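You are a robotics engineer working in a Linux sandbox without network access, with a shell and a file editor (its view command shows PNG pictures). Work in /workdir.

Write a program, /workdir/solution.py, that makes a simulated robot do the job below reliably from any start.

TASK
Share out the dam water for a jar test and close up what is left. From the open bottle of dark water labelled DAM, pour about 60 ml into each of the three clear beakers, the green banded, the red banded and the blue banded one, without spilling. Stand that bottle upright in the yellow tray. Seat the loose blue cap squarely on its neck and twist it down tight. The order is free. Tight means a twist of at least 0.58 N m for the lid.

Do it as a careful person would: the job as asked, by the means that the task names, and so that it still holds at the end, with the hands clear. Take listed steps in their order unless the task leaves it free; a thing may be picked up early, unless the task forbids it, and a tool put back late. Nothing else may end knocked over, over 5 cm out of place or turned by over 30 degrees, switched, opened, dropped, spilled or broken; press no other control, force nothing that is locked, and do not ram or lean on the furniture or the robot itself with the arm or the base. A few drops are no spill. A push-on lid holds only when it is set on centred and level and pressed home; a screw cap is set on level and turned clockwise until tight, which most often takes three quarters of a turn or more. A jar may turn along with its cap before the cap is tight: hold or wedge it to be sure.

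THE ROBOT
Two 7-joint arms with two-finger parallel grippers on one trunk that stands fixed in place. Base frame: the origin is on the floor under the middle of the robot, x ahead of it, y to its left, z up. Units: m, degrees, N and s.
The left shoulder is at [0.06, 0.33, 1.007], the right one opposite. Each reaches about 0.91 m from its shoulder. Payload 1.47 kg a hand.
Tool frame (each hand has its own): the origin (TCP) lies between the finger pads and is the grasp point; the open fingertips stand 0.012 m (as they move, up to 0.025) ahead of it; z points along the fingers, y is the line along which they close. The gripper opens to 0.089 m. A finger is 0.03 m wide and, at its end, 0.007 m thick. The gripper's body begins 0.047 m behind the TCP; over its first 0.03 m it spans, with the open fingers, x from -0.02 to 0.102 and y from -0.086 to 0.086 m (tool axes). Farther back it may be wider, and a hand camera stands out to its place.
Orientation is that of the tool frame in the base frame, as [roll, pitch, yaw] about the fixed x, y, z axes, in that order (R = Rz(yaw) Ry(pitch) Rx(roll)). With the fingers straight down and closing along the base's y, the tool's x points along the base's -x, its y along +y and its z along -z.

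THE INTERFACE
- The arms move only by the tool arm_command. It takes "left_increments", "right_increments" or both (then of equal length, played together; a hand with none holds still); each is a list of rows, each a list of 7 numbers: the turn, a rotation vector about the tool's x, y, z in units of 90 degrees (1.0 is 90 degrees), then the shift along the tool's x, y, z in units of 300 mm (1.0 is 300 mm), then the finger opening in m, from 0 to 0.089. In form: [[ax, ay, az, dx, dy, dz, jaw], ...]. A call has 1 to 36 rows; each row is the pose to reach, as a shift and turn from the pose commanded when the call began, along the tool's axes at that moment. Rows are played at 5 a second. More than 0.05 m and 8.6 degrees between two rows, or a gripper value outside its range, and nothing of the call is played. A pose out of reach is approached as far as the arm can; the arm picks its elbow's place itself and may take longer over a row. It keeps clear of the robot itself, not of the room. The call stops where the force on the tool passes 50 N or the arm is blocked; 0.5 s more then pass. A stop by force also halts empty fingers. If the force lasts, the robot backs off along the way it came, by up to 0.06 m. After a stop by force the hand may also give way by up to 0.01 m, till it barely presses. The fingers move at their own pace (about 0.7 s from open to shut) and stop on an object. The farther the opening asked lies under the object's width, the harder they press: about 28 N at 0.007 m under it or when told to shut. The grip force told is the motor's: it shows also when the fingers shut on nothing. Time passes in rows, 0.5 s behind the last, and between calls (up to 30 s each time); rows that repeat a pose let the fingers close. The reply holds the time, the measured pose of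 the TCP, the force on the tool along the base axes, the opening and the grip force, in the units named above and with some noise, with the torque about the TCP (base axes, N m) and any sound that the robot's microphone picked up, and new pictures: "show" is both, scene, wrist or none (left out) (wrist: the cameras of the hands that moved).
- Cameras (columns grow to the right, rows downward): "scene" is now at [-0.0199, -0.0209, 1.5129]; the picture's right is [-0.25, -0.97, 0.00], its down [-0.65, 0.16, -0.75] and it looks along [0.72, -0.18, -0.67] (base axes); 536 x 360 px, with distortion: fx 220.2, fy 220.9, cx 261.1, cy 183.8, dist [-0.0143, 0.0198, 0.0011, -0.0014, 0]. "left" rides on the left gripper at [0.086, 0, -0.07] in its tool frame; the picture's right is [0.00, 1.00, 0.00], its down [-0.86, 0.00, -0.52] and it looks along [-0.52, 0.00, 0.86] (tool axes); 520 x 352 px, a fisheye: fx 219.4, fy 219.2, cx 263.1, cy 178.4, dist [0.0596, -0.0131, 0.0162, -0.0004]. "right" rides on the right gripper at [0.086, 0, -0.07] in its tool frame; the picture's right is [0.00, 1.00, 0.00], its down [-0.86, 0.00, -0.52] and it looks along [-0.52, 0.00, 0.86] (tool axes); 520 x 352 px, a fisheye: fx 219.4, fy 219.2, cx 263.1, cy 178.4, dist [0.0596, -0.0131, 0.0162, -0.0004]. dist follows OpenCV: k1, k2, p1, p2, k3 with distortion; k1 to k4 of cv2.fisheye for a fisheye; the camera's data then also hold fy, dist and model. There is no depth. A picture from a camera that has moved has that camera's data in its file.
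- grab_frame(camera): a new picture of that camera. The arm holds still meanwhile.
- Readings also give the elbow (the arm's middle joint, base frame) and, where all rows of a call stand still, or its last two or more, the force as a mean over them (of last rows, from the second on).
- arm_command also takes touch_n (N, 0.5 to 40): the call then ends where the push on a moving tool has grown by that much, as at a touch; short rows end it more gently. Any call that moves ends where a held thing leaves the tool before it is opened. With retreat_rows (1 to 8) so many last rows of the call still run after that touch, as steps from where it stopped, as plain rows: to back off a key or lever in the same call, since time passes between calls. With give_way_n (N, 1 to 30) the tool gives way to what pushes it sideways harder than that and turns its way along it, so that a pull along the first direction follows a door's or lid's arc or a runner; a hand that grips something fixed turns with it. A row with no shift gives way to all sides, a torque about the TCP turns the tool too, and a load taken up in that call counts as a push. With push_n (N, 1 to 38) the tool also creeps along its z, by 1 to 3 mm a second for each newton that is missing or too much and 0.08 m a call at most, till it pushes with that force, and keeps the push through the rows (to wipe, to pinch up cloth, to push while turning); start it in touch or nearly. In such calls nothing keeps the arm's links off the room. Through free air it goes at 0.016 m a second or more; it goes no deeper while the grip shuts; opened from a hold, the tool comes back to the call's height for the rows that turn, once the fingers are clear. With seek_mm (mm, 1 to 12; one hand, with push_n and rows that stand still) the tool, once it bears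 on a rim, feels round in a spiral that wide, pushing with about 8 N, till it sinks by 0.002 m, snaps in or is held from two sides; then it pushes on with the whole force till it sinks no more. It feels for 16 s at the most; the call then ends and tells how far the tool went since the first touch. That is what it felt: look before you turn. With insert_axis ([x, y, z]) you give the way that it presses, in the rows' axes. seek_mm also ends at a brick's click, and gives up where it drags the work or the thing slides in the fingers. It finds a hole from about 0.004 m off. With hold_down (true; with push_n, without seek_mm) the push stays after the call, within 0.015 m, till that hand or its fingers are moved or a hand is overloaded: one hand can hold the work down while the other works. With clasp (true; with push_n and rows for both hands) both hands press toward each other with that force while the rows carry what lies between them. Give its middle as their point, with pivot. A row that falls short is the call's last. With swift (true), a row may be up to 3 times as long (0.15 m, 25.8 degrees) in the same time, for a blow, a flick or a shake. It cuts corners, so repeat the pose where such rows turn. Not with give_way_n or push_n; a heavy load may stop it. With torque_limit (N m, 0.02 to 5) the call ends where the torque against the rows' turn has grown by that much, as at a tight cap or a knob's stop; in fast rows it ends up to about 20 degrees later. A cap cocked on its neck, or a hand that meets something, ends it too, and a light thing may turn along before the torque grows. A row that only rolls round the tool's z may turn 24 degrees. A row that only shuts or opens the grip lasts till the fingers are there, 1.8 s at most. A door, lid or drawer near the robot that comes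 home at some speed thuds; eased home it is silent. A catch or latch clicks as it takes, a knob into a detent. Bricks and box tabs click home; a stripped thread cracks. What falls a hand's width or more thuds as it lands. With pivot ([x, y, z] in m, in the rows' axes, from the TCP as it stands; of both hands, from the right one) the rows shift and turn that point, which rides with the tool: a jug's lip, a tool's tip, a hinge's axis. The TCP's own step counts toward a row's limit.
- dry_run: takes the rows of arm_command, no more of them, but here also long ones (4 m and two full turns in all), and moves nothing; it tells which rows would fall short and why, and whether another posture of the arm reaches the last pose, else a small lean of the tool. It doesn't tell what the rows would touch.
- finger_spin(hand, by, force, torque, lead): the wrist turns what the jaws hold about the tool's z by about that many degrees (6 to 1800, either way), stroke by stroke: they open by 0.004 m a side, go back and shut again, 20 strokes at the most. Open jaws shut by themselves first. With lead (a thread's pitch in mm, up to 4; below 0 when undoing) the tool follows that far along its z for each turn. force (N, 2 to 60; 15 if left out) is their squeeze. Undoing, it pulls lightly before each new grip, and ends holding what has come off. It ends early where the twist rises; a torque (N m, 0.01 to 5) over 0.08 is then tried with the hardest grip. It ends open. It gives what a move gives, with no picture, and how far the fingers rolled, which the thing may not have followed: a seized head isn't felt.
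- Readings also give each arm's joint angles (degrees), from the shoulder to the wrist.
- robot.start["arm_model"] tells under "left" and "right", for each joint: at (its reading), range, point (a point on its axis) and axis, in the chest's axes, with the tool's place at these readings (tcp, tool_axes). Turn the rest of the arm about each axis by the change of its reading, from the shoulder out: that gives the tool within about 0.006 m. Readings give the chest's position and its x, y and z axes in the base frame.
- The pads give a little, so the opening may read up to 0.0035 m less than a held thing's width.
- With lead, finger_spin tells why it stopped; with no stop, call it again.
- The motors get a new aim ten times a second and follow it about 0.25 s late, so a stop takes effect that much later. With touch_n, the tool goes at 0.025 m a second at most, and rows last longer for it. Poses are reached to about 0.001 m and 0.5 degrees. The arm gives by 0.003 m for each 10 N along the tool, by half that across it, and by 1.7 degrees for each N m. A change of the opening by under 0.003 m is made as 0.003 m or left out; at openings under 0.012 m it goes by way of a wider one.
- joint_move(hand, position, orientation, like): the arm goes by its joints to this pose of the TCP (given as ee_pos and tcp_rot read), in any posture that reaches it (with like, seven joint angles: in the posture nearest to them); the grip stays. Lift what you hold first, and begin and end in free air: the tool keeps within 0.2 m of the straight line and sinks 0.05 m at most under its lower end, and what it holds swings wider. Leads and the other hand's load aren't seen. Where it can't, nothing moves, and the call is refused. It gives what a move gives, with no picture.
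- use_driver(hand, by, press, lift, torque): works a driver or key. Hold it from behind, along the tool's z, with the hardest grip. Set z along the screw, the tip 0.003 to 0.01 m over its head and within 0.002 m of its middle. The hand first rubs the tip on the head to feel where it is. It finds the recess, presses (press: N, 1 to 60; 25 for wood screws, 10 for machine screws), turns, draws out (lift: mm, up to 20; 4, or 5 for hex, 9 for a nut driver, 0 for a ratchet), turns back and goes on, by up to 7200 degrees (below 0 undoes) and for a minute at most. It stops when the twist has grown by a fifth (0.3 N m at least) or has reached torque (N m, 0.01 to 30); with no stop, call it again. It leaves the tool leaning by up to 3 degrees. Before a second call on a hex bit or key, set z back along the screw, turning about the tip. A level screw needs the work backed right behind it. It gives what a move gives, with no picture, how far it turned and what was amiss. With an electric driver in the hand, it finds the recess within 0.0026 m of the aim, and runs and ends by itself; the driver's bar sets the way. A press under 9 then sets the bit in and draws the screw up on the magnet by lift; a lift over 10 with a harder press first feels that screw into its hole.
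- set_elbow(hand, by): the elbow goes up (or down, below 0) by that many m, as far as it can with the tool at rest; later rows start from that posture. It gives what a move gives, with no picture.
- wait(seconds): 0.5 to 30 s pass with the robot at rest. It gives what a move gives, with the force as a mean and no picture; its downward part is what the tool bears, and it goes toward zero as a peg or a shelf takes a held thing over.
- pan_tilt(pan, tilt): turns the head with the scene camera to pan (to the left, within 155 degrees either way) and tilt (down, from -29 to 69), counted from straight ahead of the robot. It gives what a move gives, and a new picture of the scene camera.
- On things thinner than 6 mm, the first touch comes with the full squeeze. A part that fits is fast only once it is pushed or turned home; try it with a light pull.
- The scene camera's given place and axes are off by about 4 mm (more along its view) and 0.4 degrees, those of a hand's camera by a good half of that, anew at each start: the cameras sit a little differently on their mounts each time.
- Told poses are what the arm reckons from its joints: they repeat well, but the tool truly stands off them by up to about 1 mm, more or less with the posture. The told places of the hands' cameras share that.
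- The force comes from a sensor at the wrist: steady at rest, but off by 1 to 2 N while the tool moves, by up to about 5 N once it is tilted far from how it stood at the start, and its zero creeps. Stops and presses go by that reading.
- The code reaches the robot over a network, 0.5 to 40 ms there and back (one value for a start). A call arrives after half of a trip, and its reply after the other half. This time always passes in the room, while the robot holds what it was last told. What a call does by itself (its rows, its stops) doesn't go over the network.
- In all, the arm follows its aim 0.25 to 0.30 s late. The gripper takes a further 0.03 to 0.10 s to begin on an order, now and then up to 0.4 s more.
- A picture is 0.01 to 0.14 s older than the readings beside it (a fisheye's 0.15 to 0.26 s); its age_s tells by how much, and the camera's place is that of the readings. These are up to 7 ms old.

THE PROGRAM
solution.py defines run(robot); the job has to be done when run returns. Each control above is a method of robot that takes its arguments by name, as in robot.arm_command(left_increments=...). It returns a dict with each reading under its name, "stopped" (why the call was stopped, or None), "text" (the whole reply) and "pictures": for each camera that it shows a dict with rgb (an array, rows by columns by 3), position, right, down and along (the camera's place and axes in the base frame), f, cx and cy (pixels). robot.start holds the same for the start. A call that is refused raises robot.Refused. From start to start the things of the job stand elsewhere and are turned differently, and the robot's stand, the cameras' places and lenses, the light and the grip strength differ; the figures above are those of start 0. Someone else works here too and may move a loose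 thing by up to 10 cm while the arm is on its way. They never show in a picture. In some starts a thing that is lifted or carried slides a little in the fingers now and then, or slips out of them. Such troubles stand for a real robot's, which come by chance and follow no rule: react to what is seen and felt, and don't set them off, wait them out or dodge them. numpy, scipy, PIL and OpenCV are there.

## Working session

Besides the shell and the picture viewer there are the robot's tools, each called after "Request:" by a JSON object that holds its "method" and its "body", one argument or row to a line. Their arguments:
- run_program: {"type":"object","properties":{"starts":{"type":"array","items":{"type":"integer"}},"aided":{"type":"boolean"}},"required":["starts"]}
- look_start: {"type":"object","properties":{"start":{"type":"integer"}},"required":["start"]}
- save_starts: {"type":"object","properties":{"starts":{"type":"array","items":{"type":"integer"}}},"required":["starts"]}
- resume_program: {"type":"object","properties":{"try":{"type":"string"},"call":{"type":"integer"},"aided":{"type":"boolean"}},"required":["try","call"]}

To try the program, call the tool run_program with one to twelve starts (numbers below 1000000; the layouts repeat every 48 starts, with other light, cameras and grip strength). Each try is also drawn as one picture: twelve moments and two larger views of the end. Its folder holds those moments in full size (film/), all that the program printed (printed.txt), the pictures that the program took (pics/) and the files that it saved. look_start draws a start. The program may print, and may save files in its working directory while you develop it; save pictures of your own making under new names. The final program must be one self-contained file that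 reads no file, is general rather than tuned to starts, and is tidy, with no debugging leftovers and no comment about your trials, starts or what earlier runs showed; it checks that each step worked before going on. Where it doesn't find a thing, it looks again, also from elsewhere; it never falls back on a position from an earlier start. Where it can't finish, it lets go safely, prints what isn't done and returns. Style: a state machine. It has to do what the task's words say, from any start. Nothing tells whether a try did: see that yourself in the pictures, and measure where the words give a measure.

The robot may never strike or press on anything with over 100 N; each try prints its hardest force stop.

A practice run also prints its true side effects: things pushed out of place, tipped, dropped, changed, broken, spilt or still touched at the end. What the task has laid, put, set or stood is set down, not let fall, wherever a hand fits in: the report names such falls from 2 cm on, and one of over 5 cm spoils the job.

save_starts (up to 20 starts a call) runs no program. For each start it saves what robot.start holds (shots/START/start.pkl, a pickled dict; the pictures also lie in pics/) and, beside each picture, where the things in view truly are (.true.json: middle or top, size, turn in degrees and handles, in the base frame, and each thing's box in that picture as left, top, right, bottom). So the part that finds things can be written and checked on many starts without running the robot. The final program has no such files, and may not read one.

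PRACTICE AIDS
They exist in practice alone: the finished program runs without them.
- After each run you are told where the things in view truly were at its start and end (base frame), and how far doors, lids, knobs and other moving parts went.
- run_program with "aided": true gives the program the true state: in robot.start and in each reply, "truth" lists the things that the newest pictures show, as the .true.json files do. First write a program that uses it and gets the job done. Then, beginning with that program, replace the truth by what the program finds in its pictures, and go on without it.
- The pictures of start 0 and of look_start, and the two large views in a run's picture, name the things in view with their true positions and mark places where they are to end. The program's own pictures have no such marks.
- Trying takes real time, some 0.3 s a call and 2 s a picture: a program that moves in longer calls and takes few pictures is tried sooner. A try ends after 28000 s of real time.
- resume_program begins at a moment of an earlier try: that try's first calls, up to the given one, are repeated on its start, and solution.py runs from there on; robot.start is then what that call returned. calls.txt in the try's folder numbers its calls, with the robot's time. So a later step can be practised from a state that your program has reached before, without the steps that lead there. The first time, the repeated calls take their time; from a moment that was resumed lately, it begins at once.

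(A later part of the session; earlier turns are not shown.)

View /tmp/a.png

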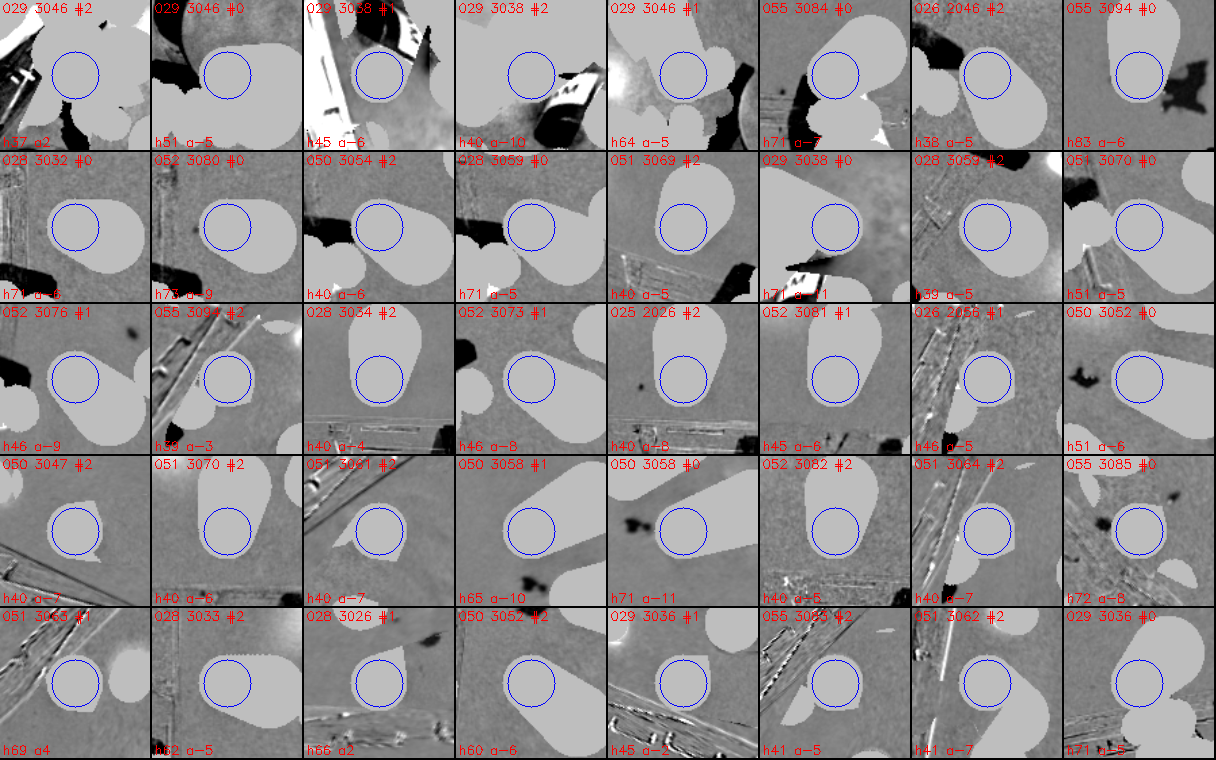

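Request:
{"method": "run_program", "body": {
  "starts": [3095,3096,3097,3098,3099,3100,3101,3102,3103,3104,3105,3106]
}}

```text
start 3095: the program ran to its end; ended at 360 s after 205 calls; force stops 0; side effects: spilled 6 ml or g; something was spilt; picture: runs/056_start3095/film.png
truly, at the start (base frame, m): sample bottle middle [0.748, 0.118, 0.946], turned -142.0 degrees; green banded beaker middle [0.609, -0.251, 0.925], turned -101.0 degrees; red banded beaker middle [0.776, -0.292, 0.925], turned 170.0 degrees; blue banded beaker middle [0.62, -0.062, 0.925], turned -157.0 degrees; yellow fittings tray top [0.688, 0.396, 0.883], turned 20.0 degrees
truly, at the end (base frame, m): sample bottle middle [0.693, 0.405, 0.95], turned -85.0 degrees; green banded beaker middle [0.609, -0.251, 0.925], turned -101.0 degrees; red banded beaker middle [0.776, -0.292, 0.925], turned 170.0 degrees; blue banded beaker middle [0.62, -0.062, 0.925], turned -157.0 degrees; yellow fittings tray top [0.688, 0.396, 0.883], turned 20.0 degrees; lid middle [0.693, 0.405, 1.013], turned 62.0 degrees; fittings tray middle [0.688, 0.396, 0.9], turned 20.0 degrees
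truly, parts that move: turbidity meter zero button slides from 0 (shut) to 3 (open) mm: -0 at the start, -0 to -0 on the way, -0 at the end; acidity meter read button slides from 0 (shut) to 3 (open) mm: -0 at the start, -0 to -0 on the way, -0 at the end; turbidity meter power button slides from 0 (shut) to 3 (open) mm: -0 at the start, -0 to -0 on the way, -0 at the end; ball valve handle turns from 0 (shut) to 90 (open) degrees: -0 at the start, -0 to -0 on the way, -0 at the end; turbidity meter read button slides from 0 (shut) to 3 (open) mm: -0 at the start, -0 to -0 on the way, -0 at the end; pump rollers turns from 0 (shut) to 360 (open) degrees: -0 at the start, -0 to -0 on the way, -0 at the end; dosing pump dose dial turns from 0 (shut) to 120 (open) degrees: -0 at the start, -0 to -0 on the way, -0 at the end; vials drawer slides from 0 (shut) to 368 (open) mm: 0 at the start, 0 to 0 on the way, 0 at the end
survey
take_bottle
pour
  the green beaker has 32 ml
  the green beaker has 38 ml
  the green beaker has 49 ml
  the green beaker has 53 ml
  the green beaker has 54 ml
  the green beaker has 57 ml
pour
  the red beaker has 38 ml
  the red beaker has 59 ml
pour
  the blue beaker has 37 ml
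  the blue beaker has 61 ml
pour
set_down
take_cap
steady_bottle
seat_cap
tighten
  the cap bears a twist of 0.70 N m
leave_bottle
take_bottle
stand_in_tray
survey
Done.

start 3096: the program ran to its end; ended at 405 s after 228 calls; force stops 0; side effects: none; picture: runs/056_start3096/film.png
truly, at the start (base frame, m): sample bottle middle [0.776, 0.169, 0.946], turned 175.0 degrees; green banded beaker middle [0.765, 0.054, 0.925], turned 166.0 degrees; red banded beaker middle [0.785, -0.292, 0.925], turned -108.0 degrees; blue banded beaker middle [0.702, -0.106, 0.925], turned -114.0 degrees; yellow fittings tray top [0.709, 0.342, 0.883], turned -1.0 degrees
truly, at the end (base frame, m): sample bottle middle [0.712, 0.365, 0.95], turned -162.0 degrees; green banded beaker middle [0.765, 0.054, 0.925], turned 166.0 degrees; red banded beaker middle [0.785, -0.292, 0.925], turned -108.0 degrees; blue banded beaker middle [0.702, -0.106, 0.925], turned -114.0 degrees; yellow fittings tray top [0.709, 0.342, 0.883], turned -1.0 degrees; lid middle [0.712, 0.365, 1.013], turned -64.0 degrees; fittings tray middle [0.709, 0.342, 0.9], turned -1.0 degrees
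truly, parts that move: acidity meter read button slides from 0 (shut) to 3 (open) mm: -0 at the start, -0 to -0 on the way, -0 at the end; electrode arm slides from 0 (shut) to 90 (open) mm: 0.1 at the start, 0.1 to 0.1 on the way, 0.1 at the end; turbidity meter power button slides from 0 (shut) to 3 (open) mm: -0 at the start, -0 to -0 on the way, -0 at the end; acidity meter power button slides from 0 (shut) to 3 (open) mm: -0 at the start, -0 to -0 on the way, -0 at the end; turbidity meter zero button slides from 0 (shut) to 3 (open) mm: -0 at the start, -0 to -0 on the way, -0 at the end; turbidity meter read button slides from 0 (shut) to 3 (open) mm: -0 at the start, -0 to -0 on the way, -0 at the end; ball valve handle turns from 0 (shut) to 90 (open) degrees: -0 at the start, -0 to -0 on the way, -0 at the end; pump rollers turns from 0 (shut) to 360 (open) degrees: -0 at the start, -0 to -0 on the way, -0 at the end
survey
take_bottle
pour
  the green beaker has 14 ml
  the green beaker has 41 ml
  the green beaker has 61 ml
pour
set_down
take_bottle
pour
  the red beaker has 36 ml
  the red beaker has 50 ml
  the red beaker has 55 ml
  the red beaker has 65 ml
pour
  the bottle has slid by 3 mm
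pour
  the blue beaker has 40 ml
  the blue beaker has 61 ml
pour
set_down
take_cap
steady_bottle
seat_cap
  the cap has slid by 7 mm
tighten
  the cap bears a twist of 0.71 N m
leave_bottle
take_bottle
stand_in_tray
  the bottle has slid by 4 mm
stand_in_tray
survey
Done.

start 3097: the program ran to its end; ended at 330 s after 186 calls; force stops 0; side effects: none; picture: runs/056_start3097/film.png
truly, at the start (base frame, m): sample bottle middle [0.736, 0.295, 0.946], turned -91.0 degrees; green banded beaker middle [0.607, 0.035, 0.925], turned 139.0 degrees; red banded beaker middle [0.753, -0.107, 0.925], turned 158.0 degrees; blue banded beaker middle [0.602, 0.178, 0.925], turned 172.0 degrees; yellow fittings tray top [0.69, 0.584, 0.883], turned -102.0 degrees; lid middle [0.63, 0.259, 0.888], turned 0.0 degrees
truly, at the end (base frame, m): sample bottle middle [0.692, 0.593, 0.95], turned 41.0 degrees; green banded beaker middle [0.607, 0.035, 0.925], turned 139.0 degrees; red banded beaker middle [0.753, -0.107, 0.925], turned 158.0 degrees; blue banded beaker middle [0.602, 0.178, 0.925], turned 172.0 degrees; yellow fittings tray top [0.69, 0.584, 0.883], turned -102.0 degrees; lid middle [0.692, 0.593, 1.013], turned -73.0 degrees
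truly, parts that move: acidity meter power button slides from 0 (shut) to 3 (open) mm: -0 at the start, -0 to -0 on the way, -0 at the end; acidity meter read button slides from 0 (shut) to 3 (open) mm: -0 at the start, -0 to -0 on the way, -0 at the end; vials drawer slides from 0 (shut) to 368 (open) mm: 0 at the start, 0 to 0 on the way, 0 at the end; acidity meter cal button slides from 0 (shut) to 3 (open) mm: -0 at the start, -0 to -0 on the way, -0 at the end; electrode arm slides from 0 (shut) to 90 (open) mm: 0.1 at the start, 0.1 to 0.1 on the way, 0.1 at the end; turbidity meter power button slides from 0 (shut) to 3 (open) mm: -0 at the start, -0 to -0 on the way, -0 at the end; turbidity meter zero button slides from 0 (shut) to 3 (open) mm: -0 at the start, -0 to -0 on the way, -0 at the end; turbidity meter read button slides from 0 (shut) to 3 (open) mm: -0 at the start, -0 to -0 on the way, -0 at the end
survey
take_bottle
pour
  the green beaker has 17 ml
  the green beaker has 41 ml
  the green beaker has 58 ml
pour
  the red beaker has 42 ml
  the red beaker has 58 ml
pour
  the blue beaker has 38 ml
  the blue beaker has 61 ml
pour
set_down
take_cap
steady_bottle
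seat_cap
  the cap has slid by 2 mm
tighten
  the cap bears a twist of 0.66 N m
leave_bottle
take_bottle
stand_in_tray
survey
Done.

start 3098: the program ran to its end; ended at 343 s after 200 calls; force stops 0; side effects: none; picture: runs/056_start3098/film.png
truly, at the start (base frame, m): sample bottle middle [0.709, -0.041, 0.946], turned 143.0 degrees; green banded beaker middle [0.793, -0.194, 0.925], turned -14.0 degrees; red banded beaker middle [0.767, -0.461, 0.925], turned 83.0 degrees; blue banded beaker middle [0.653, -0.207, 0.925], turned -17.0 degrees; yellow fittings tray top [0.69, 0.181, 0.883], turned 87.0 degrees
truly, at the end (base frame, m): sample bottle middle [0.692, 0.187, 0.95], turned 129.0 degrees; green banded beaker middle [0.793, -0.194, 0.925], turned -14.0 degrees; red banded beaker middle [0.767, -0.461, 0.925], turned 83.0 degrees; blue banded beaker middle [0.653, -0.207, 0.925], turned -17.0 degrees; yellow fittings tray top [0.69, 0.181, 0.883], turned 87.0 degrees; lid middle [0.692, 0.187, 1.013], turned -38.0 degrees; fittings tray middle [0.69, 0.181, 0.9], turned 87.0 degrees
truly, parts that move: ball valve handle turns from 0 (shut) to 90 (open) degrees: -0 at the start, -0 to -0 on the way, -0 at the end; turbidity meter read button slides from 0 (shut) to 3 (open) mm: -0 at the start, -0 to -0 on the way, -0 at the end; pump rollers turns from 0 (shut) to 360 (open) degrees: -0 at the start, -0 to -0 on the way, -0 at the end; elbows drawer slides from 0 (shut) to 368 (open) mm: 0 at the start, 0 to 0 on the way, 0 at the end; dosing pump dose dial turns from 0 (shut) to 120 (open) degrees: -0 at the start, -0 to -0 on the way, -0 at the end; turbidity meter zero button slides from 0 (shut) to 3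 (open) mm: -0 at the start, -0 to -0 on the way, -0 at the end; tees drawer slides from 0 (shut) to 368 (open) mm: 0 at the start, 0 to 0 on the way, 0 at the end; turbidity meter power button slides from 0 (shut) to 3 (open) mm: -0 at the start, -0 to -0 on the way, -0 at the end
survey
take_bottle
pour
  the bottle has slid by 2 mm
pour
  the green beaker has 15 ml
  the green beaker has 43 ml
  the green beaker has 60 ml
pour
  the red beaker has 36 ml
  the red beaker has 54 ml
  the red beaker has 61 ml
pour
  the blue beaker has 43 ml
  the blue beaker has 61 ml
pour
set_down
take_cap
steady_bottle
seat_cap
tighten
  the cap bears a twist of 0.69 N m
leave_bottle
take_bottle
stand_in_tray
  the bottle has slid by 4 mm
stand_in_tray
survey
Done.

start 3099: the program ran to its end; ended at 369 s after 211 calls; force stops 0; side effects: none; picture: runs/056_start3099/film.png
truly, at the start (base frame, m): sample bottle middle [0.713, -0.144, 0.946], turned -15.0 degrees; green banded beaker middle [0.605, -0.205, 0.925], turned 4.0 degrees; red banded beaker middle [0.704, -0.47, 0.925], turned -50.0 degrees; blue banded beaker middle [0.59, -0.51, 0.925], turned -40.0 degrees; yellow fittings tray top [0.706, 0.214, 0.883], turned 107.0 degrees; lid middle [0.63, -0.085, 0.888], turned 0.0 degrees
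truly, at the end (base frame, m): sample bottle middle [0.709, 0.221, 0.95], turned 63.0 degrees; green banded beaker middle [0.605, -0.205, 0.925], turned 4.0 degrees; red banded beaker middle [0.704, -0.47, 0.925], turned -50.0 degrees; blue banded beaker middle [0.59, -0.51, 0.925], turned -40.0 degrees; yellow fittings tray top [0.706, 0.214, 0.883], turned 107.0 degrees; lid middle [0.709, 0.221, 1.013], turned 55.0 degrees; fittings tray middle [0.706, 0.214, 0.9], turned 107.0 degrees
truly, parts that move: turbidity meter zero button slides from 0 (shut) to 3 (open) mm: -0 at the start, -0 to -0 on the way, -0 at the end; ball valve handle turns from 0 (shut) to 90 (open) degrees: -0 at the start, -0 to -0 on the way, -0 at the end; turbidity meter read button slides from 0 (shut) to 3 (open) mm: -0 at the start, -0 to -0 on the way, -0 at the end; turbidity meter power button slides from 0 (shut) to 3 (open) mm: -0 at the start, -0 to -0 on the way, -0 at the end; elbows drawer slides from 0 (shut) to 368 (open) mm: 0 at the start, 0 to 0 on the way, 0 at the end; pump rollers turns from 0 (shut) to 360 (open) degrees: -0 at the start, -0 to -0 on the way, -0 at the end; dosing pump dose dial turns from 0 (shut) to 120 (open) degrees: -0 at the start, -0 to -0 on the way, -0 at the end; acidity meter read button slides from 0 (shut) to 3 (open) mm: -0 at the start, -0 to -0 on the way, -0 at the end
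survey
take_bottle
pour
  the green beaker has 10 ml
  the green beaker has 50 ml
  the green beaker has 59 ml
pour
set_down
take_bottle
pour
  the blue beaker has 41 ml
  the blue beaker has 67 ml
pour
  the red beaker has 39 ml
  the red beaker has 54 ml
  the red beaker has 59 ml
pour
set_down
take_cap
steady_bottle
seat_cap
tighten
  the cap bears a twist of 0.68 N m
leave_bottle
take_bottle
stand_in_tray
survey
Done.

start 3100: the program ran to its end; ended at 324 s after 183 calls; force stops 0; side effects: none; picture: runs/056_start3100/film.png
truly, at the start (base frame, m): sample bottle middle [0.689, -0.149, 0.946], turned 144.0 degrees; green banded beaker middle [0.793, -0.186, 0.925], turned -164.0 degrees; red banded beaker middle [0.708, -0.442, 0.925], turned 104.0 degrees; blue banded beaker middle [0.777, -0.31, 0.925], turned -59.0 degrees; yellow fittings tray top [0.735, 0.176, 0.883], turned 132.0 degrees
truly, at the end (base frame, m): sample bottle middle [0.743, 0.176, 0.95], turned -145.0 degrees; green banded beaker middle [0.793, -0.186, 0.925], turned -164.0 degrees; red banded beaker middle [0.708, -0.442, 0.925], turned 104.0 degrees; blue banded beaker middle [0.777, -0.31, 0.925], turned -59.0 degrees; yellow fittings tray top [0.735, 0.176, 0.883], turned 132.0 degrees; lid middle [0.743, 0.176, 1.013], turned -171.0 degrees; fittings tray middle [0.735, 0.176, 0.9], turned 132.0 degrees
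truly, parts that move: ball valve handle turns from 0 (shut) to 90 (open) degrees: -0 at the start, -0 to -0 on the way, -0 at the end; turbidity meter read button slides from 0 (shut) to 3 (open) mm: -0 at the start, -0 to -0 on the way, -0 at the end; elbows drawer slides from 0 (shut) to 368 (open) mm: 0 at the start, 0 to 0 on the way, 0 at the end; pump rollers turns from 0 (shut) to 360 (open) degrees: -0 at the start, -0 to -0 on the way, -0 at the end; turbidity meter zero button slides from 0 (shut) to 3 (open) mm: -0 at the start, -0 to -0 on the way, -0 at the end; turbidity meter power button slides from 0 (shut) to 3 (open) mm: -0 at the start, -0 to -0 on the way, -0 at the end; acidity meter read button slides from 0 (shut) to 3 (open) mm: -0 at the start, -0 to -0 on the way, -0 at the end; acidity meter power button slides from 0 (shut) to 3 (open) mm: -0 at the start, -0 to -0 on the way, -0 at the end
survey
take_bottle
pour
  the blue beaker has 10 ml
  the blue beaker has 45 ml
  the blue beaker has 59 ml
pour
  the green beaker has 41 ml
  the green beaker has 65 ml
pour
  the red beaker has 38 ml
  the red beaker has 58 ml
pour
set_down
take_cap
steady_bottle
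seat_cap
tighten
  the cap bears a twist of 0.79 N m
leave_bottle
take_bottle
stand_in_tray
survey
Done.

start 3101: the program ran to its end; ended at 410 s after 241 calls; force stops 0; side effects: none; picture: runs/056_start3101/film.png
truly, at the start (base frame, m): sample bottle middle [0.768, 0.24, 0.946], turned 132.0 degrees; green banded beaker middle [0.654, 0.036, 0.925], turned 110.0 degrees; red banded beaker middle [0.68, -0.261, 0.925], turned -7.0 degrees; blue banded beaker middle [0.625, -0.129, 0.925], turned -20.0 degrees; yellow fittings tray top [0.642, 0.521, 0.883], turned -90.0 degrees
truly, at the end (base frame, m): sample bottle middle [0.643, 0.533, 0.95], turned 146.0 degrees; green banded beaker middle [0.654, 0.036, 0.925], turned 110.0 degrees; red banded beaker middle [0.68, -0.261, 0.925], turned -7.0 degrees; blue banded beaker middle [0.625, -0.129, 0.925], turned -20.0 degrees; yellow fittings tray top [0.642, 0.521, 0.883], turned -90.0 degrees; lid middle [0.643, 0.533, 1.013], turned 103.0 degrees; fittings tray middle [0.642, 0.521, 0.9], turned -90.0 degrees
truly, parts that move: turbidity meter power button slides from 0 (shut) to 3 (open) mm: -0 at the start, -0 to -0 on the way, -0 at the end; acidity meter read button slides from 0 (shut) to 3 (open) mm: -0 at the start, -0 to -0 on the way, -0 at the end; acidity meter power button slides from 0 (shut) to 3 (open) mm: -0 at the start, -0 to -0 on the way, -0 at the end; ball valve handle turns from 0 (shut) to 90 (open) degrees: -0 at the start, -0 to -0 on the way, -0 at the end; elbows drawer slides from 0 (shut) to 368 (open) mm: 0 at the start, 0 to 0 on the way, 0 at the end; vials drawer slides from 0 (shut) to 368 (open) mm: 0 at the start, 0 to 0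 on the way, 0 at the end; left glassware cupboard door turns from 0 (shut) to 100 (open) degrees: 0 at the start, 0 to 0 on the way, 0 at the end; dishes drawer slides from 0 (shut) to 368 (open) mm: 0 at the start, 0 to 0 on the way, 0 at the end
survey
take_bottle
pour
  the red beaker has 10 ml
  the red beaker has 54 ml
  the red beaker has 60 ml
pour
  the bottle has slid by 4 mm
pour
  the bottle has slid by 6 mm
pour
  the bottle has slid by 12 mm
pour
  the bottle has slid too far and has to be gripped anew
recover
survey
take_bottle
pour
  the blue beaker has 37 ml
  the blue beaker has 52 ml
  the blue beaker has 64 ml
pour
  the bottle has slid by 2 mm
pour
  the green beaker has 42 ml
  the green beaker has 63 ml
pour
set_down
take_cap
steady_bottle
seat_cap
  the cap has slid by 3 mm
tighten
  the cap bears a twist of 0.67 N m
leave_bottle
take_bottle
stand_in_tray
survey
Done.

start 3102: the program ran to its end; ended at 330 s after 197 calls; force stops 0; side effects: none; picture: runs/056_start3102/film.png
truly, at the start (base frame, m): sample bottle middle [0.648, -0.171, 0.946], turned 72.0 degrees; green banded beaker middle [0.766, -0.183, 0.925], turned -70.0 degrees; red banded beaker middle [0.781, -0.331, 0.925], turned 12.0 degrees; blue banded beaker middle [0.63, -0.413, 0.925], turned -160.0 degrees; yellow fittings tray top [0.666, 0.219, 0.883], turned 130.0 degrees
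truly, at the end (base frame, m): sample bottle middle [0.661, 0.211, 0.95], turned 88.0 degrees; green banded beaker middle [0.766, -0.183, 0.925], turned -70.0 degrees; red banded beaker middle [0.781, -0.331, 0.925], turned 12.0 degrees; blue banded beaker middle [0.63, -0.413, 0.925], turned -160.0 degrees; yellow fittings tray top [0.666, 0.219, 0.883], turned 131.0 degrees; lid middle [0.661, 0.211, 1.013], turned 150.0 degrees; fittings tray middle [0.666, 0.219, 0.9], turned 131.0 degrees
truly, parts that move: ball valve handle turns from 0 (shut) to 90 (open) degrees: -0 at the start, -0 to -0 on the way, -0 at the end; elbows drawer slides from 0 (shut) to 368 (open) mm: 0 at the start, 0 to 0 on the way, 0 at the end; pump rollers turns from 0 (shut) to 360 (open) degrees: -0 at the start, -0 to -0 on the way, -0 at the end; dosing pump dose dial turns from 0 (shut) to 120 (open) degrees: -0 at the start, -0 to -0 on the way, -0 at the end; turbidity meter read button slides from 0 (shut) to 3 (open) mm: -0 at the start, -0 to -0 on the way, -0 at the end; turbidity meter zero button slides from 0 (shut) to 3 (open) mm: -0 at the start, -0 to -0 on the way, -0 at the end; turbidity meter power button slides from 0 (shut) to 3 (open) mm: -0 at the start, -0 to -0 on the way, -0 at the end; acidity meter read button slides from 0 (shut) to 3 (open) mm: -0 at the start, -0 to -0 on the way, -0 at the end
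survey
take_bottle
pour
  the red beaker has 13 ml
  the red beaker has 40 ml
  the red beaker has 57 ml
pour
  the bottle has slid by 3 mm
pour
  the blue beaker has 44 ml
  the blue beaker has 65 ml
pour
  the bottle has slid by 4 mm
pour
  the green beaker has 40 ml
  the green beaker has 66 ml
  the bottle has slid by 6 mm
pour
set_down
take_cap
steady_bottle
seat_cap
tighten
  the cap bears a twist of 0.71 N m
leave_bottle
take_bottle
stand_in_tray
survey
Done.

start 3103: the program ran to its end; ended at 313 s after 186 calls; force stops 0; side effects: none; picture: runs/056_start3103/film.png
truly, at the start (base frame, m): sample bottle middle [0.591, 0.375, 0.946], turned -135.0 degrees; green banded beaker middle [0.785, 0.047, 0.925], turned 48.0 degrees; red banded beaker middle [0.667, -0.3, 0.925], turned -144.0 degrees; blue banded beaker middle [0.659, 0.063, 0.925], turned -2.0 degrees; yellow fittings tray top [0.696, 0.603, 0.883], turned -162.0 degrees
truly, at the end (base frame, m): sample bottle middle [0.707, 0.62, 0.95], turned -137.0 degrees; green banded beaker middle [0.785, 0.047, 0.925], turned 49.0 degrees; red banded beaker middle [0.667, -0.3, 0.925], turned -144.0 degrees; blue banded beaker middle [0.659, 0.063, 0.925], turned -2.0 degrees; yellow fittings tray top [0.696, 0.603, 0.883], turned -162.0 degrees; lid middle [0.707, 0.62, 1.013], turned -8.0 degrees
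truly, parts that move: vials drawer slides from 0 (shut) to 368 (open) mm: 0 at the start, 0 to 0 on the way, 0 at the end; ball valve handle turns from 0 (shut) to 90 (open) degrees: -0 at the start, -0 to -0 on the way, -0 at the end; elbows drawer slides from 0 (shut) to 368 (open) mm: 0 at the start, 0 to 0 on the way, 0 at the end; pump rollers turns from 0 (shut) to 360 (open) degrees: -0 at the start, -0 to -0 on the way, -0 at the end; dosing pump dose dial turns from 0 (shut) to 120 (open) degrees: -0 at the start, -0 to -0 on the way, -0 at the end; turbidity meter lid turns from 0 (shut) to 100 (open) degrees: -0 at the start, -0 to -0 on the way, -0 at the end; turbidity meter read button slides from 0 (shut) to 3 (open) mm: -0 at the start, -0 to -0 on the way, -0 at the end; turbidity meter zero button slides from 0 (shut) to 3 (open) mm: -0 at the start, -0 to -0 on the way, -0 at the end
survey
take_bottle
pour
  the red beaker has 10 ml
  the red beaker has 45 ml
  the red beaker has 62 ml
pour
  the green beaker has 43 ml
  the green beaker has 63 ml
pour
  the blue beaker has 37 ml
  the blue beaker has 56 ml
pour
set_down
take_cap
steady_bottle
seat_cap
tighten
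  the cap bears a twist of 0.72 N m
leave_bottle
take_bottle
stand_in_tray
survey
Done.

start 3104: the program ran to its end; ended at 351 s after 203 calls; force stops 0; side effects: none; picture: runs/056_start3104/film.png
truly, at the start (base frame, m): sample bottle middle [0.769, 0.24, 0.946], turned 1.0 degrees; green banded beaker middle [0.728, 0.066, 0.925], turned -19.0 degrees; red banded beaker middle [0.671, -0.079, 0.925], turned -8.0 degrees; blue banded beaker middle [0.595, 0.102, 0.925], turned 101.0 degrees; yellow fittings tray top [0.682, 0.46, 0.883], turned 161.0 degrees
truly, at the end (base frame, m): sample bottle middle [0.683, 0.47, 0.95], turned -11.0 degrees; green banded beaker middle [0.728, 0.066, 0.925], turned -19.0 degrees; red banded beaker middle [0.671, -0.079, 0.925], turned -8.0 degrees; blue banded beaker middle [0.595, 0.102, 0.925], turned 101.0 degrees; yellow fittings tray top [0.682, 0.46, 0.883], turned 161.0 degrees; lid middle [0.683, 0.47, 1.013], turned -109.0 degrees; fittings tray middle [0.682, 0.46, 0.9], turned 161.0 degrees
truly, parts that move: acidity meter read button slides from 0 (shut) to 3 (open) mm: -0 at the start, -0 to -0 on the way, -0 at the end; acidity meter power button slides from 0 (shut) to 3 (open) mm: -0 at the start, -0 to -0 on the way, -0 at the end; vials drawer slides from 0 (shut) to 368 (open) mm: 0 at the start, 0 to 0 on the way, 0 at the end; turbidity meter power button slides from 0 (shut) to 3 (open) mm: -0 at the start, -0 to -0 on the way, -0 at the end; turbidity meter zero button slides from 0 (shut) to 3 (open) mm: -0 at the start, -0 to -0 on the way, -0 at the end; turbidity meter read button slides from 0 (shut) to 3 (open) mm: -0 at the start, -0 to -0 on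 the way, -0 at the end; ball valve handle turns from 0 (shut) to 90 (open) degrees: -0 at the start, -0 to -0 on the way, -0 at the end; turbidity meter lid turns from 0 (shut) to 100 (open) degrees: -0 at the start, -0 to -0 on the way, -0 at the end
survey
take_bottle
pour
  the red beaker has 13 ml
  the red beaker has 47 ml
  the red beaker has 56 ml
  the red beaker has 62 ml
pour
  the bottle has slid by 4 mm
pour
  the green beaker has 44 ml
  the green beaker has 54 ml
  the green beaker has 60 ml
pour
  the bottle has slid by 5 mm
pour
  the blue beaker has 37 ml
  the blue beaker has 58 ml
pour
set_down
take_cap
steady_bottle
seat_cap
  the cap has slid by 3 mm
  the cap has slid by 8 mm
tighten
  the cap bears a twist of 0.73 N m
leave_bottle
take_bottle
stand_in_tray
survey
Done.

start 3105: the program ran to its end; ended at 402 s after 230 calls; force stops 0; side effects: none; picture: runs/056_start3105/film.png
truly, at the start (base frame, m): sample bottle middle [0.831, 0.179, 0.946], turned 138.0 degrees; green banded beaker middle [0.829, 0.045, 0.925], turned -86.0 degrees; red banded beaker middle [0.808, -0.275, 0.925], turned -74.0 degrees; blue banded beaker middle [0.731, -0.169, 0.925], turned -117.0 degrees; yellow fittings tray top [0.762, 0.472, 0.883], turned 103.0 degrees
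truly, at the end (base frame, m): sample bottle middle [0.762, 0.469, 0.95], turned -164.0 degrees; green banded beaker middle [0.829, 0.045, 0.925], turned -86.0 degrees; red banded beaker middle [0.808, -0.275, 0.925], turned -74.0 degrees; blue banded beaker middle [0.731, -0.169, 0.925], turned -117.0 degrees; yellow fittings tray top [0.762, 0.472, 0.883], turned 103.0 degrees; lid middle [0.762, 0.469, 1.013], turned -176.0 degrees
truly, parts that move: acidity meter read button slides from 0 (shut) to 3 (open) mm: -0 at the start, -0 to -0 on the way, -0 at the end; electrode arm slides from 0 (shut) to 90 (open) mm: 0.1 at the start, 0.1 to 0.1 on the way, 0.1 at the end; turbidity meter power button slides from 0 (shut) to 3 (open) mm: -0 at the start, -0 to -0 on the way, -0 at the end; turbidity meter zero button slides from 0 (shut) to 3 (open) mm: -0 at the start, -0 to -0 on the way, -0 at the end; ball valve handle turns from 0 (shut) to 90 (open) degrees: -0 at the start, -0 to -0 on the way, -0 at the end; turbidity meter read button slides from 0 (shut) to 3 (open) mm: -0 at the start, -0 to -0 on the way, -0 at the end; pump rollers turns from 0 (shut) to 360 (open) degrees: -0 at the start, -0 to -0 on the way, -0 at the end; dosing pump dose dial turns from 0 (shut) to 120 (open) degrees: -0 at the start, -0 to -0 on the way, -0 at the end
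survey
take_bottle
pour
set_down
take_bottle
  the bottle has left the right hand
recover
survey
take_bottle
pour
  the red beaker has 10 ml
  the red beaker has 53 ml
  the red beaker has 58 ml
pour
  the blue beaker has 47 ml
  the blue beaker has 61 ml
pour
  the green beaker has 66 ml
pour
set_down
take_cap
steady_bottle
seat_cap
seat_cap
tighten
  the cap bears a twist of 0.65 N m
leave_bottle
take_bottle
stand_in_tray
survey
Done.

start 3106: the program ran to its end; ended at 378 s after 227 calls; force stops 0; side effects: none; picture: runs/056_start3106/film.png
truly, at the start (base frame, m): sample bottle middle [0.785, -0.002, 0.946], turned -155.0 degrees; green banded beaker middle [0.802, -0.247, 0.925], turned 173.0 degrees; red banded beaker middle [0.698, -0.504, 0.925], turned -117.0 degrees; blue banded beaker middle [0.828, -0.365, 0.925], turned -20.0 degrees; yellow fittings tray top [0.704, 0.232, 0.883], turned -89.0 degrees
truly, at the end (base frame, m): sample bottle middle [0.706, 0.235, 0.95], turned -79.0 degrees; green banded beaker middle [0.802, -0.247, 0.925], turned 173.0 degrees; red banded beaker middle [0.698, -0.504, 0.925], turned -117.0 degrees; blue banded beaker middle [0.828, -0.365, 0.925], turned -20.0 degrees; yellow fittings tray top [0.704, 0.232, 0.883], turned -89.0 degrees; lid middle [0.706, 0.235, 1.013], turned -64.0 degrees; fittings tray middle [0.704, 0.232, 0.9], turned -89.0 degrees
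truly, parts that move: ball valve handle turns from 0 (shut) to 90 (open) degrees: -0 at the start, -0 to -0 on the way, -0 at the end; turbidity meter zero button slides from 0 (shut) to 3 (open) mm: -0 at the start, -0 to -0 on the way, -0 at the end; turbidity meter read button slides from 0 (shut) to 3 (open) mm: -0 at the start, -0 to -0 on the way, -0 at the end; turbidity meter power button slides from 0 (shut) to 3 (open) mm: -0 at the start, -0 to -0 on the way, -0 at the end; pump rollers turns from 0 (shut) to 360 (open) degrees: -0 at the start, -0 to -0 on the way, -0 at the end; dosing pump dose dial turns from 0 (shut) to 120 (open) degrees: -0 at the start, -0 to -0 on the way, -0 at the end; elbows drawer slides from 0 (shut) to 368 (open) mm: 0 at the start, 0 to 0 on the way, 0 at the end; acidity meter read button slides from 0 (shut) to 3 (open) mm: -0 at the start, -0 to -0 on the way, -0 at the end
survey
take_bottle
pour
  the bottle has slid by 12 mm
pour
  the green beaker has 7 ml
  the green beaker has 49 ml
  the green beaker has 60 ml
pour
  the bottle has slid by 4 mm
pour
  the bottle has slid too far and has to be gripped anew
recover
  the bottle has slid by 4 mm
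recover
survey
take_bottle
pour
  the blue beaker has 41 ml
  the blue beaker has 57 ml
pour
  the red beaker has 40 ml
  the red beaker has 57 ml
pour
set_down
take_cap
steady_bottle
seat_cap
tighten
  the cap bears a twist of 0.65 N m
leave_bottle
take_bottle
  the bottle has slid by 37 mm
stand_in_tray
survey
Done.
```

```bash
cd /workdir; ls runs | tail -30; ls runs/056_start3095* ; cat runs/056_start3095*/printed.txt
```

```text
052_start3079
052_start3080
052_start3081
052_start3082
053_start3074
054_start3069
055_start3083
055_start3084
055_start3085
055_start3086
055_start3087
055_start3088
055_start3089
055_start3090
055_start3091
055_start3092
055_start3093
055_start3094
056_start3095
056_start3096
056_start3097
056_start3098
056_start3099
056_start3100
056_start3101
056_start3102
056_start3103
056_start3104
056_start3105
056_start3106
calls.txt
film
film.png
pics
printed.txt
solution.py
survey
take_bottle
pour
  the green beaker has 32 ml
  the green beaker has 38 ml
  the green beaker has 49 ml
  the green beaker has 53 ml
  the green beaker has 54 ml
  the green beaker has 57 ml
pour
  the red beaker has 38 ml
  the red beaker has 59 ml
pour
  the blue beaker has 37 ml
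  the blue beaker has 61 ml
pour
set_down
take_cap
steady_bottle
seat_cap
tighten
  the cap bears a twist of 0.70 N m
leave_bottle
take_bottle
stand_in_tray
survey
Done.
```

```bash
cd /workdir/dev; cat p3_ways.py
```

```text
# --------------------------------------------------------------------------- ways of doing the steps

def side_grip(dip, height):
    """The tool's pose in the frame of a bottle that it holds by the body."""
    return Pose(np.array([-0.003, 0.0, height]), tool_frame(0, dip))


def top_grip(lean):
    """The tool's pose in the frame of a cap that it holds from above with its fingertips."""
    frame = tool_frame(0, 90 - lean)
    return Pose(UP * (0.010 + 0.015 * math.sin(math.radians(lean))) - frame[:, 2] * 0.016, frame)


# Grips with their bonuses.  The low, level one keeps the camera out of the other hand's way.
CARRY_GRIPS = ((side_grip(22, 0.062), 0.0), (side_grip(14, 0.062), -0.5), (side_grip(28, 0.066), -0.7))
STEADY_GRIPS = ((side_grip(5, 0.048), 0.0),)
CAP_GRIPS = ((top_grip(0), 0.0), (top_grip(15), -1.5), (top_grip(30), -2.0))
# Grips on the lying bottle.  One at its foot gets in beside a beaker, but can only lay it down elsewhere.
FALLEN_GRIPS = ((side_grip(15, 0.06), 0.0), (side_grip(0, 0.06), 0.0), (side_grip(0, 0.04), -0.5),
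                (side_grip(-15, 0.075), -1.0), (side_grip(-15, 0.018), -5.0), (side_grip(-30, 0.018), -5.5))
CAP_JAW, FALLEN_JAW = 0.062, 0.076
CARRY_H = 0.105         # at this height a load passes over the beakers
FREE_H = 0.21           # and at this one a hand may swing
LOOK_POINT = np.array([0.025, 0.0, 0.085])   # in the tool frame: in full view, also past a held cap
POURING_HAND = np.r_[fingertip_balls(2 * BOTTLE_R), hand_balls(2 * BOTTLE_R)]
PEEK_TILT, GAUGE_TILT = 30, 74

# The water that stays in the bottle at a tilt
TILTS = (40, 46, 52, 58, 61, 64, 67, 70, 73, 76, 79, 82, 85, 88, 91, 94, 99)
KEPT = (284, 277, 268, 254, 246, 235, 221, 204, 181, 156, 130, 104, 79, 56, 35, 17, 0)
DWELL = 2.5             # seconds that a burst stays at its steepest

Grasp = namedtuple('Grasp', 'place grip')
Spout = namedtuple('Spout', 'beaker yaw towards lift')


def kept_at(tilt):
    return float(np.interp(tilt, TILTS, KEPT))


def tilt_keeping(water):
    return float(np.interp(water, KEPT[::-1], TILTS[::-1]))


def lagging(poured):
    """What the bottle still holds beyond what it keeps, when a burst has poured so much."""
    return 4.0 + 0.2 * poured


def way_in(at, yaw, back, up):
    """The high pose and the near one by which a hand comes to a pose, or leaves it."""
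    near = shifted(at, UP * up - heading(yaw) * back)
    return Pose(above(near.p, FREE_H) - heading(yaw) * 0.03, at.R), near


def ways_to_grasp(hand, place, grips, lift):
    """Routes (high, near, at, lifted) that bring the open fingers round the standing bottle.

    A hand that is not to lift it comes from its own side if it can, to leave room for the other one.
    """
    for (grip, bonus), swerve, slope in itertools.product(grips, range(-60, 61, 15), ((0.07, 0.03), (0.04, 0.09))):
        yaw = hand.bearing(place) + swerve
        at = carried(grip, standing(place, 0.0, yaw))
        bonus -= 2 * slope[1] + (0.0 if lift else max(1 + hand.side * yaw / 50, 0))
        yield Way([*way_in(at, yaw, *slope), at, shifted(at, UP * lift)], bonus, Grasp(place, grip))


def ways_to_set(hand, grip, place, floor=0.0, bonus=0.0):
    """Routes (over, at, near, high) that set a load down and leave it."""
    for swerve, slope in itertools.product(range(-60, 61, 15), ((0.07, 0.03), (0.04, 0.09))):
        yaw = hand.bearing(place) + swerve
        at = carried(grip, standing(place, floor, yaw))
        route = [shifted(at, UP * (CARRY_H - floor)), at, *way_in(at, yaw, *slope)[::-1]]
        yield Way(route, bonus - 2 * slope[1], Grasp(place, grip))


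def ways_to_pick_up(frame, grips, rolls):
    """Routes (high, near, at, lifted) that take a leaning or lying bottle from some sides of its axis."""
    for (grip, bonus), roll in itertools.product(grips, rolls):
        at = carried(grip, Pose(frame.p, frame.R @ turn(UP, roll)))
        near = shifted(at, -at.R[:, 2] * 0.06)
        route = [Pose(above(near.p, FREE_H), at.R), near, at, shifted(at, UP * 0.14)]
        yield Way(route, bonus - 2 * abs(at.R[2, 1]), Grasp(frame.p, grip))


def ways_to_lay(hand, grip, place):
    """Routes (over, at, near, high) that, as a last resort, lay the closed bottle down within easy reach."""
    for swerve in range(-90, 91, 30):
        yaw = hand.bearing(place) + swerve
        cap = place + heading(yaw)[:2] * 0.06
        route = [shifted(carried(grip, lying(cap, yaw)), UP * height) for height in (0.12, 0.0, 0.06, 0.17)]
        yield Way(route, -20 * apart(cap, hand.model.points[0]), Grasp(place, grip))


def ways_from_above(hand, place, top, height, grips):
    """Routes (high, two looks a quarter turn apart, near, at) to a cap's foot at a height.

    In both looks the circle at the height `top` lies at the same point of the tool frame.
    """
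    bearing = hand.bearing(place)
    for (grip, bonus), swerve, lean, quarter in itertools.product(grips, range(-90, 91, 15), (0, 12), (-90, 90)):
        at = carried(grip, standing(place, height, bearing + swerve))
        frame = turn(heading(bearing - 90), lean) @ at.R
        first, second = (Pose(above(place, top) - axes @ LOOK_POINT, axes)
                         for axes in (frame @ turn(UP, quarter), frame))
        high = Pose(above(first.p, FREE_H) - heading(bearing) * 0.05, first.R)
        yield Way([high, first, second, shifted(at, UP * 0.025), at], bonus - lean / 40, Grasp(place, grip))


def ways_to_wait(hand, grip, place):
    """Routes that lift the cap and hold it on the hand's own side of the bottle."""
    for (height, inward), aside, short, yaw in itertools.product(((0.16, 0.05), (0.20, 0.05), (0.20, 0.13)),
                                                                 (0.18, 0.24), (0.02, 0.10), range(-60, 61, 30)):
        clear = Pose(above(hand.pose.p, height) - heading(hand.bearing(hand.pose.p)) * inward, hand.pose.R)
        waiting = carried(grip, standing((place[0] - short, place[1] + hand.side * aside), FREE_H - 0.025, yaw))
        yield Way([shifted(hand.pose, UP * 0.02), clear, waiting], hand.side * yaw / 300, None)


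def tipped(grip, place, spout, tilt, high=False):
    """The tool's pose with the bottle tilted and its lip over the middle of the beaker at a place.

    The lip is as low as lets hand and bottle clear the rim; or else high, and drawn back from the beaker.
    """
    towards = heading(spout.towards)
    tip = turn(np.cross(UP, towards), tilt)
    from_lip = carried(grip, Pose(-tip @ (towards * NECK_R + UP * MOUTH_H), tip @ turn(UP, spout.yaw)))
    balls = np.r_[POURING_HAND, load_balls('bottle', grip)]
    from_lip = shifted(from_lip, -towards * (0.04 if high else 0.008))
    centres, reach = from_lip.p + balls[:, :3] @ from_lip.R.T, balls[:, 3] + 0.012
    beside = 0.0 if high else 4 * np.maximum(np.hypot(centres[:, 0], centres[:, 1]) - BEAKER_R - 0.8 * reach, 0)
    height = BEAKER_H + spout.lift + (reach - centres[:, 2] - beside).max()
    return shifted(from_lip, above(place, height))


def ways_to_pour(hand, grip, beaker, place, last):
    """Routes (upright, peek, then ever steeper) that tip the bottle over a beaker up to a last tilt."""
    bonuses = {45: -0.6, 60: 0.0, 75: -0.2, 90: -1.0}
    for swerve, side, aside, lift in itertools.product(range(-60, 61, 15), (-1, 1), bonuses, (0.0, 0.02)):
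        yaw = hand.bearing(place) + swerve
        spout = Spout(beaker, yaw, yaw + side * aside, lift)
        route = [tipped(grip, place, spout, tilt, high=True) for tilt in (0, PEEK_TILT)]
        route += [tipped(grip, place, spout, tilt) for tilt in np.linspace(TILTS[0], last, 7)]
        yield Way(route, bonuses[aside] - 40 * lift, spout)
```

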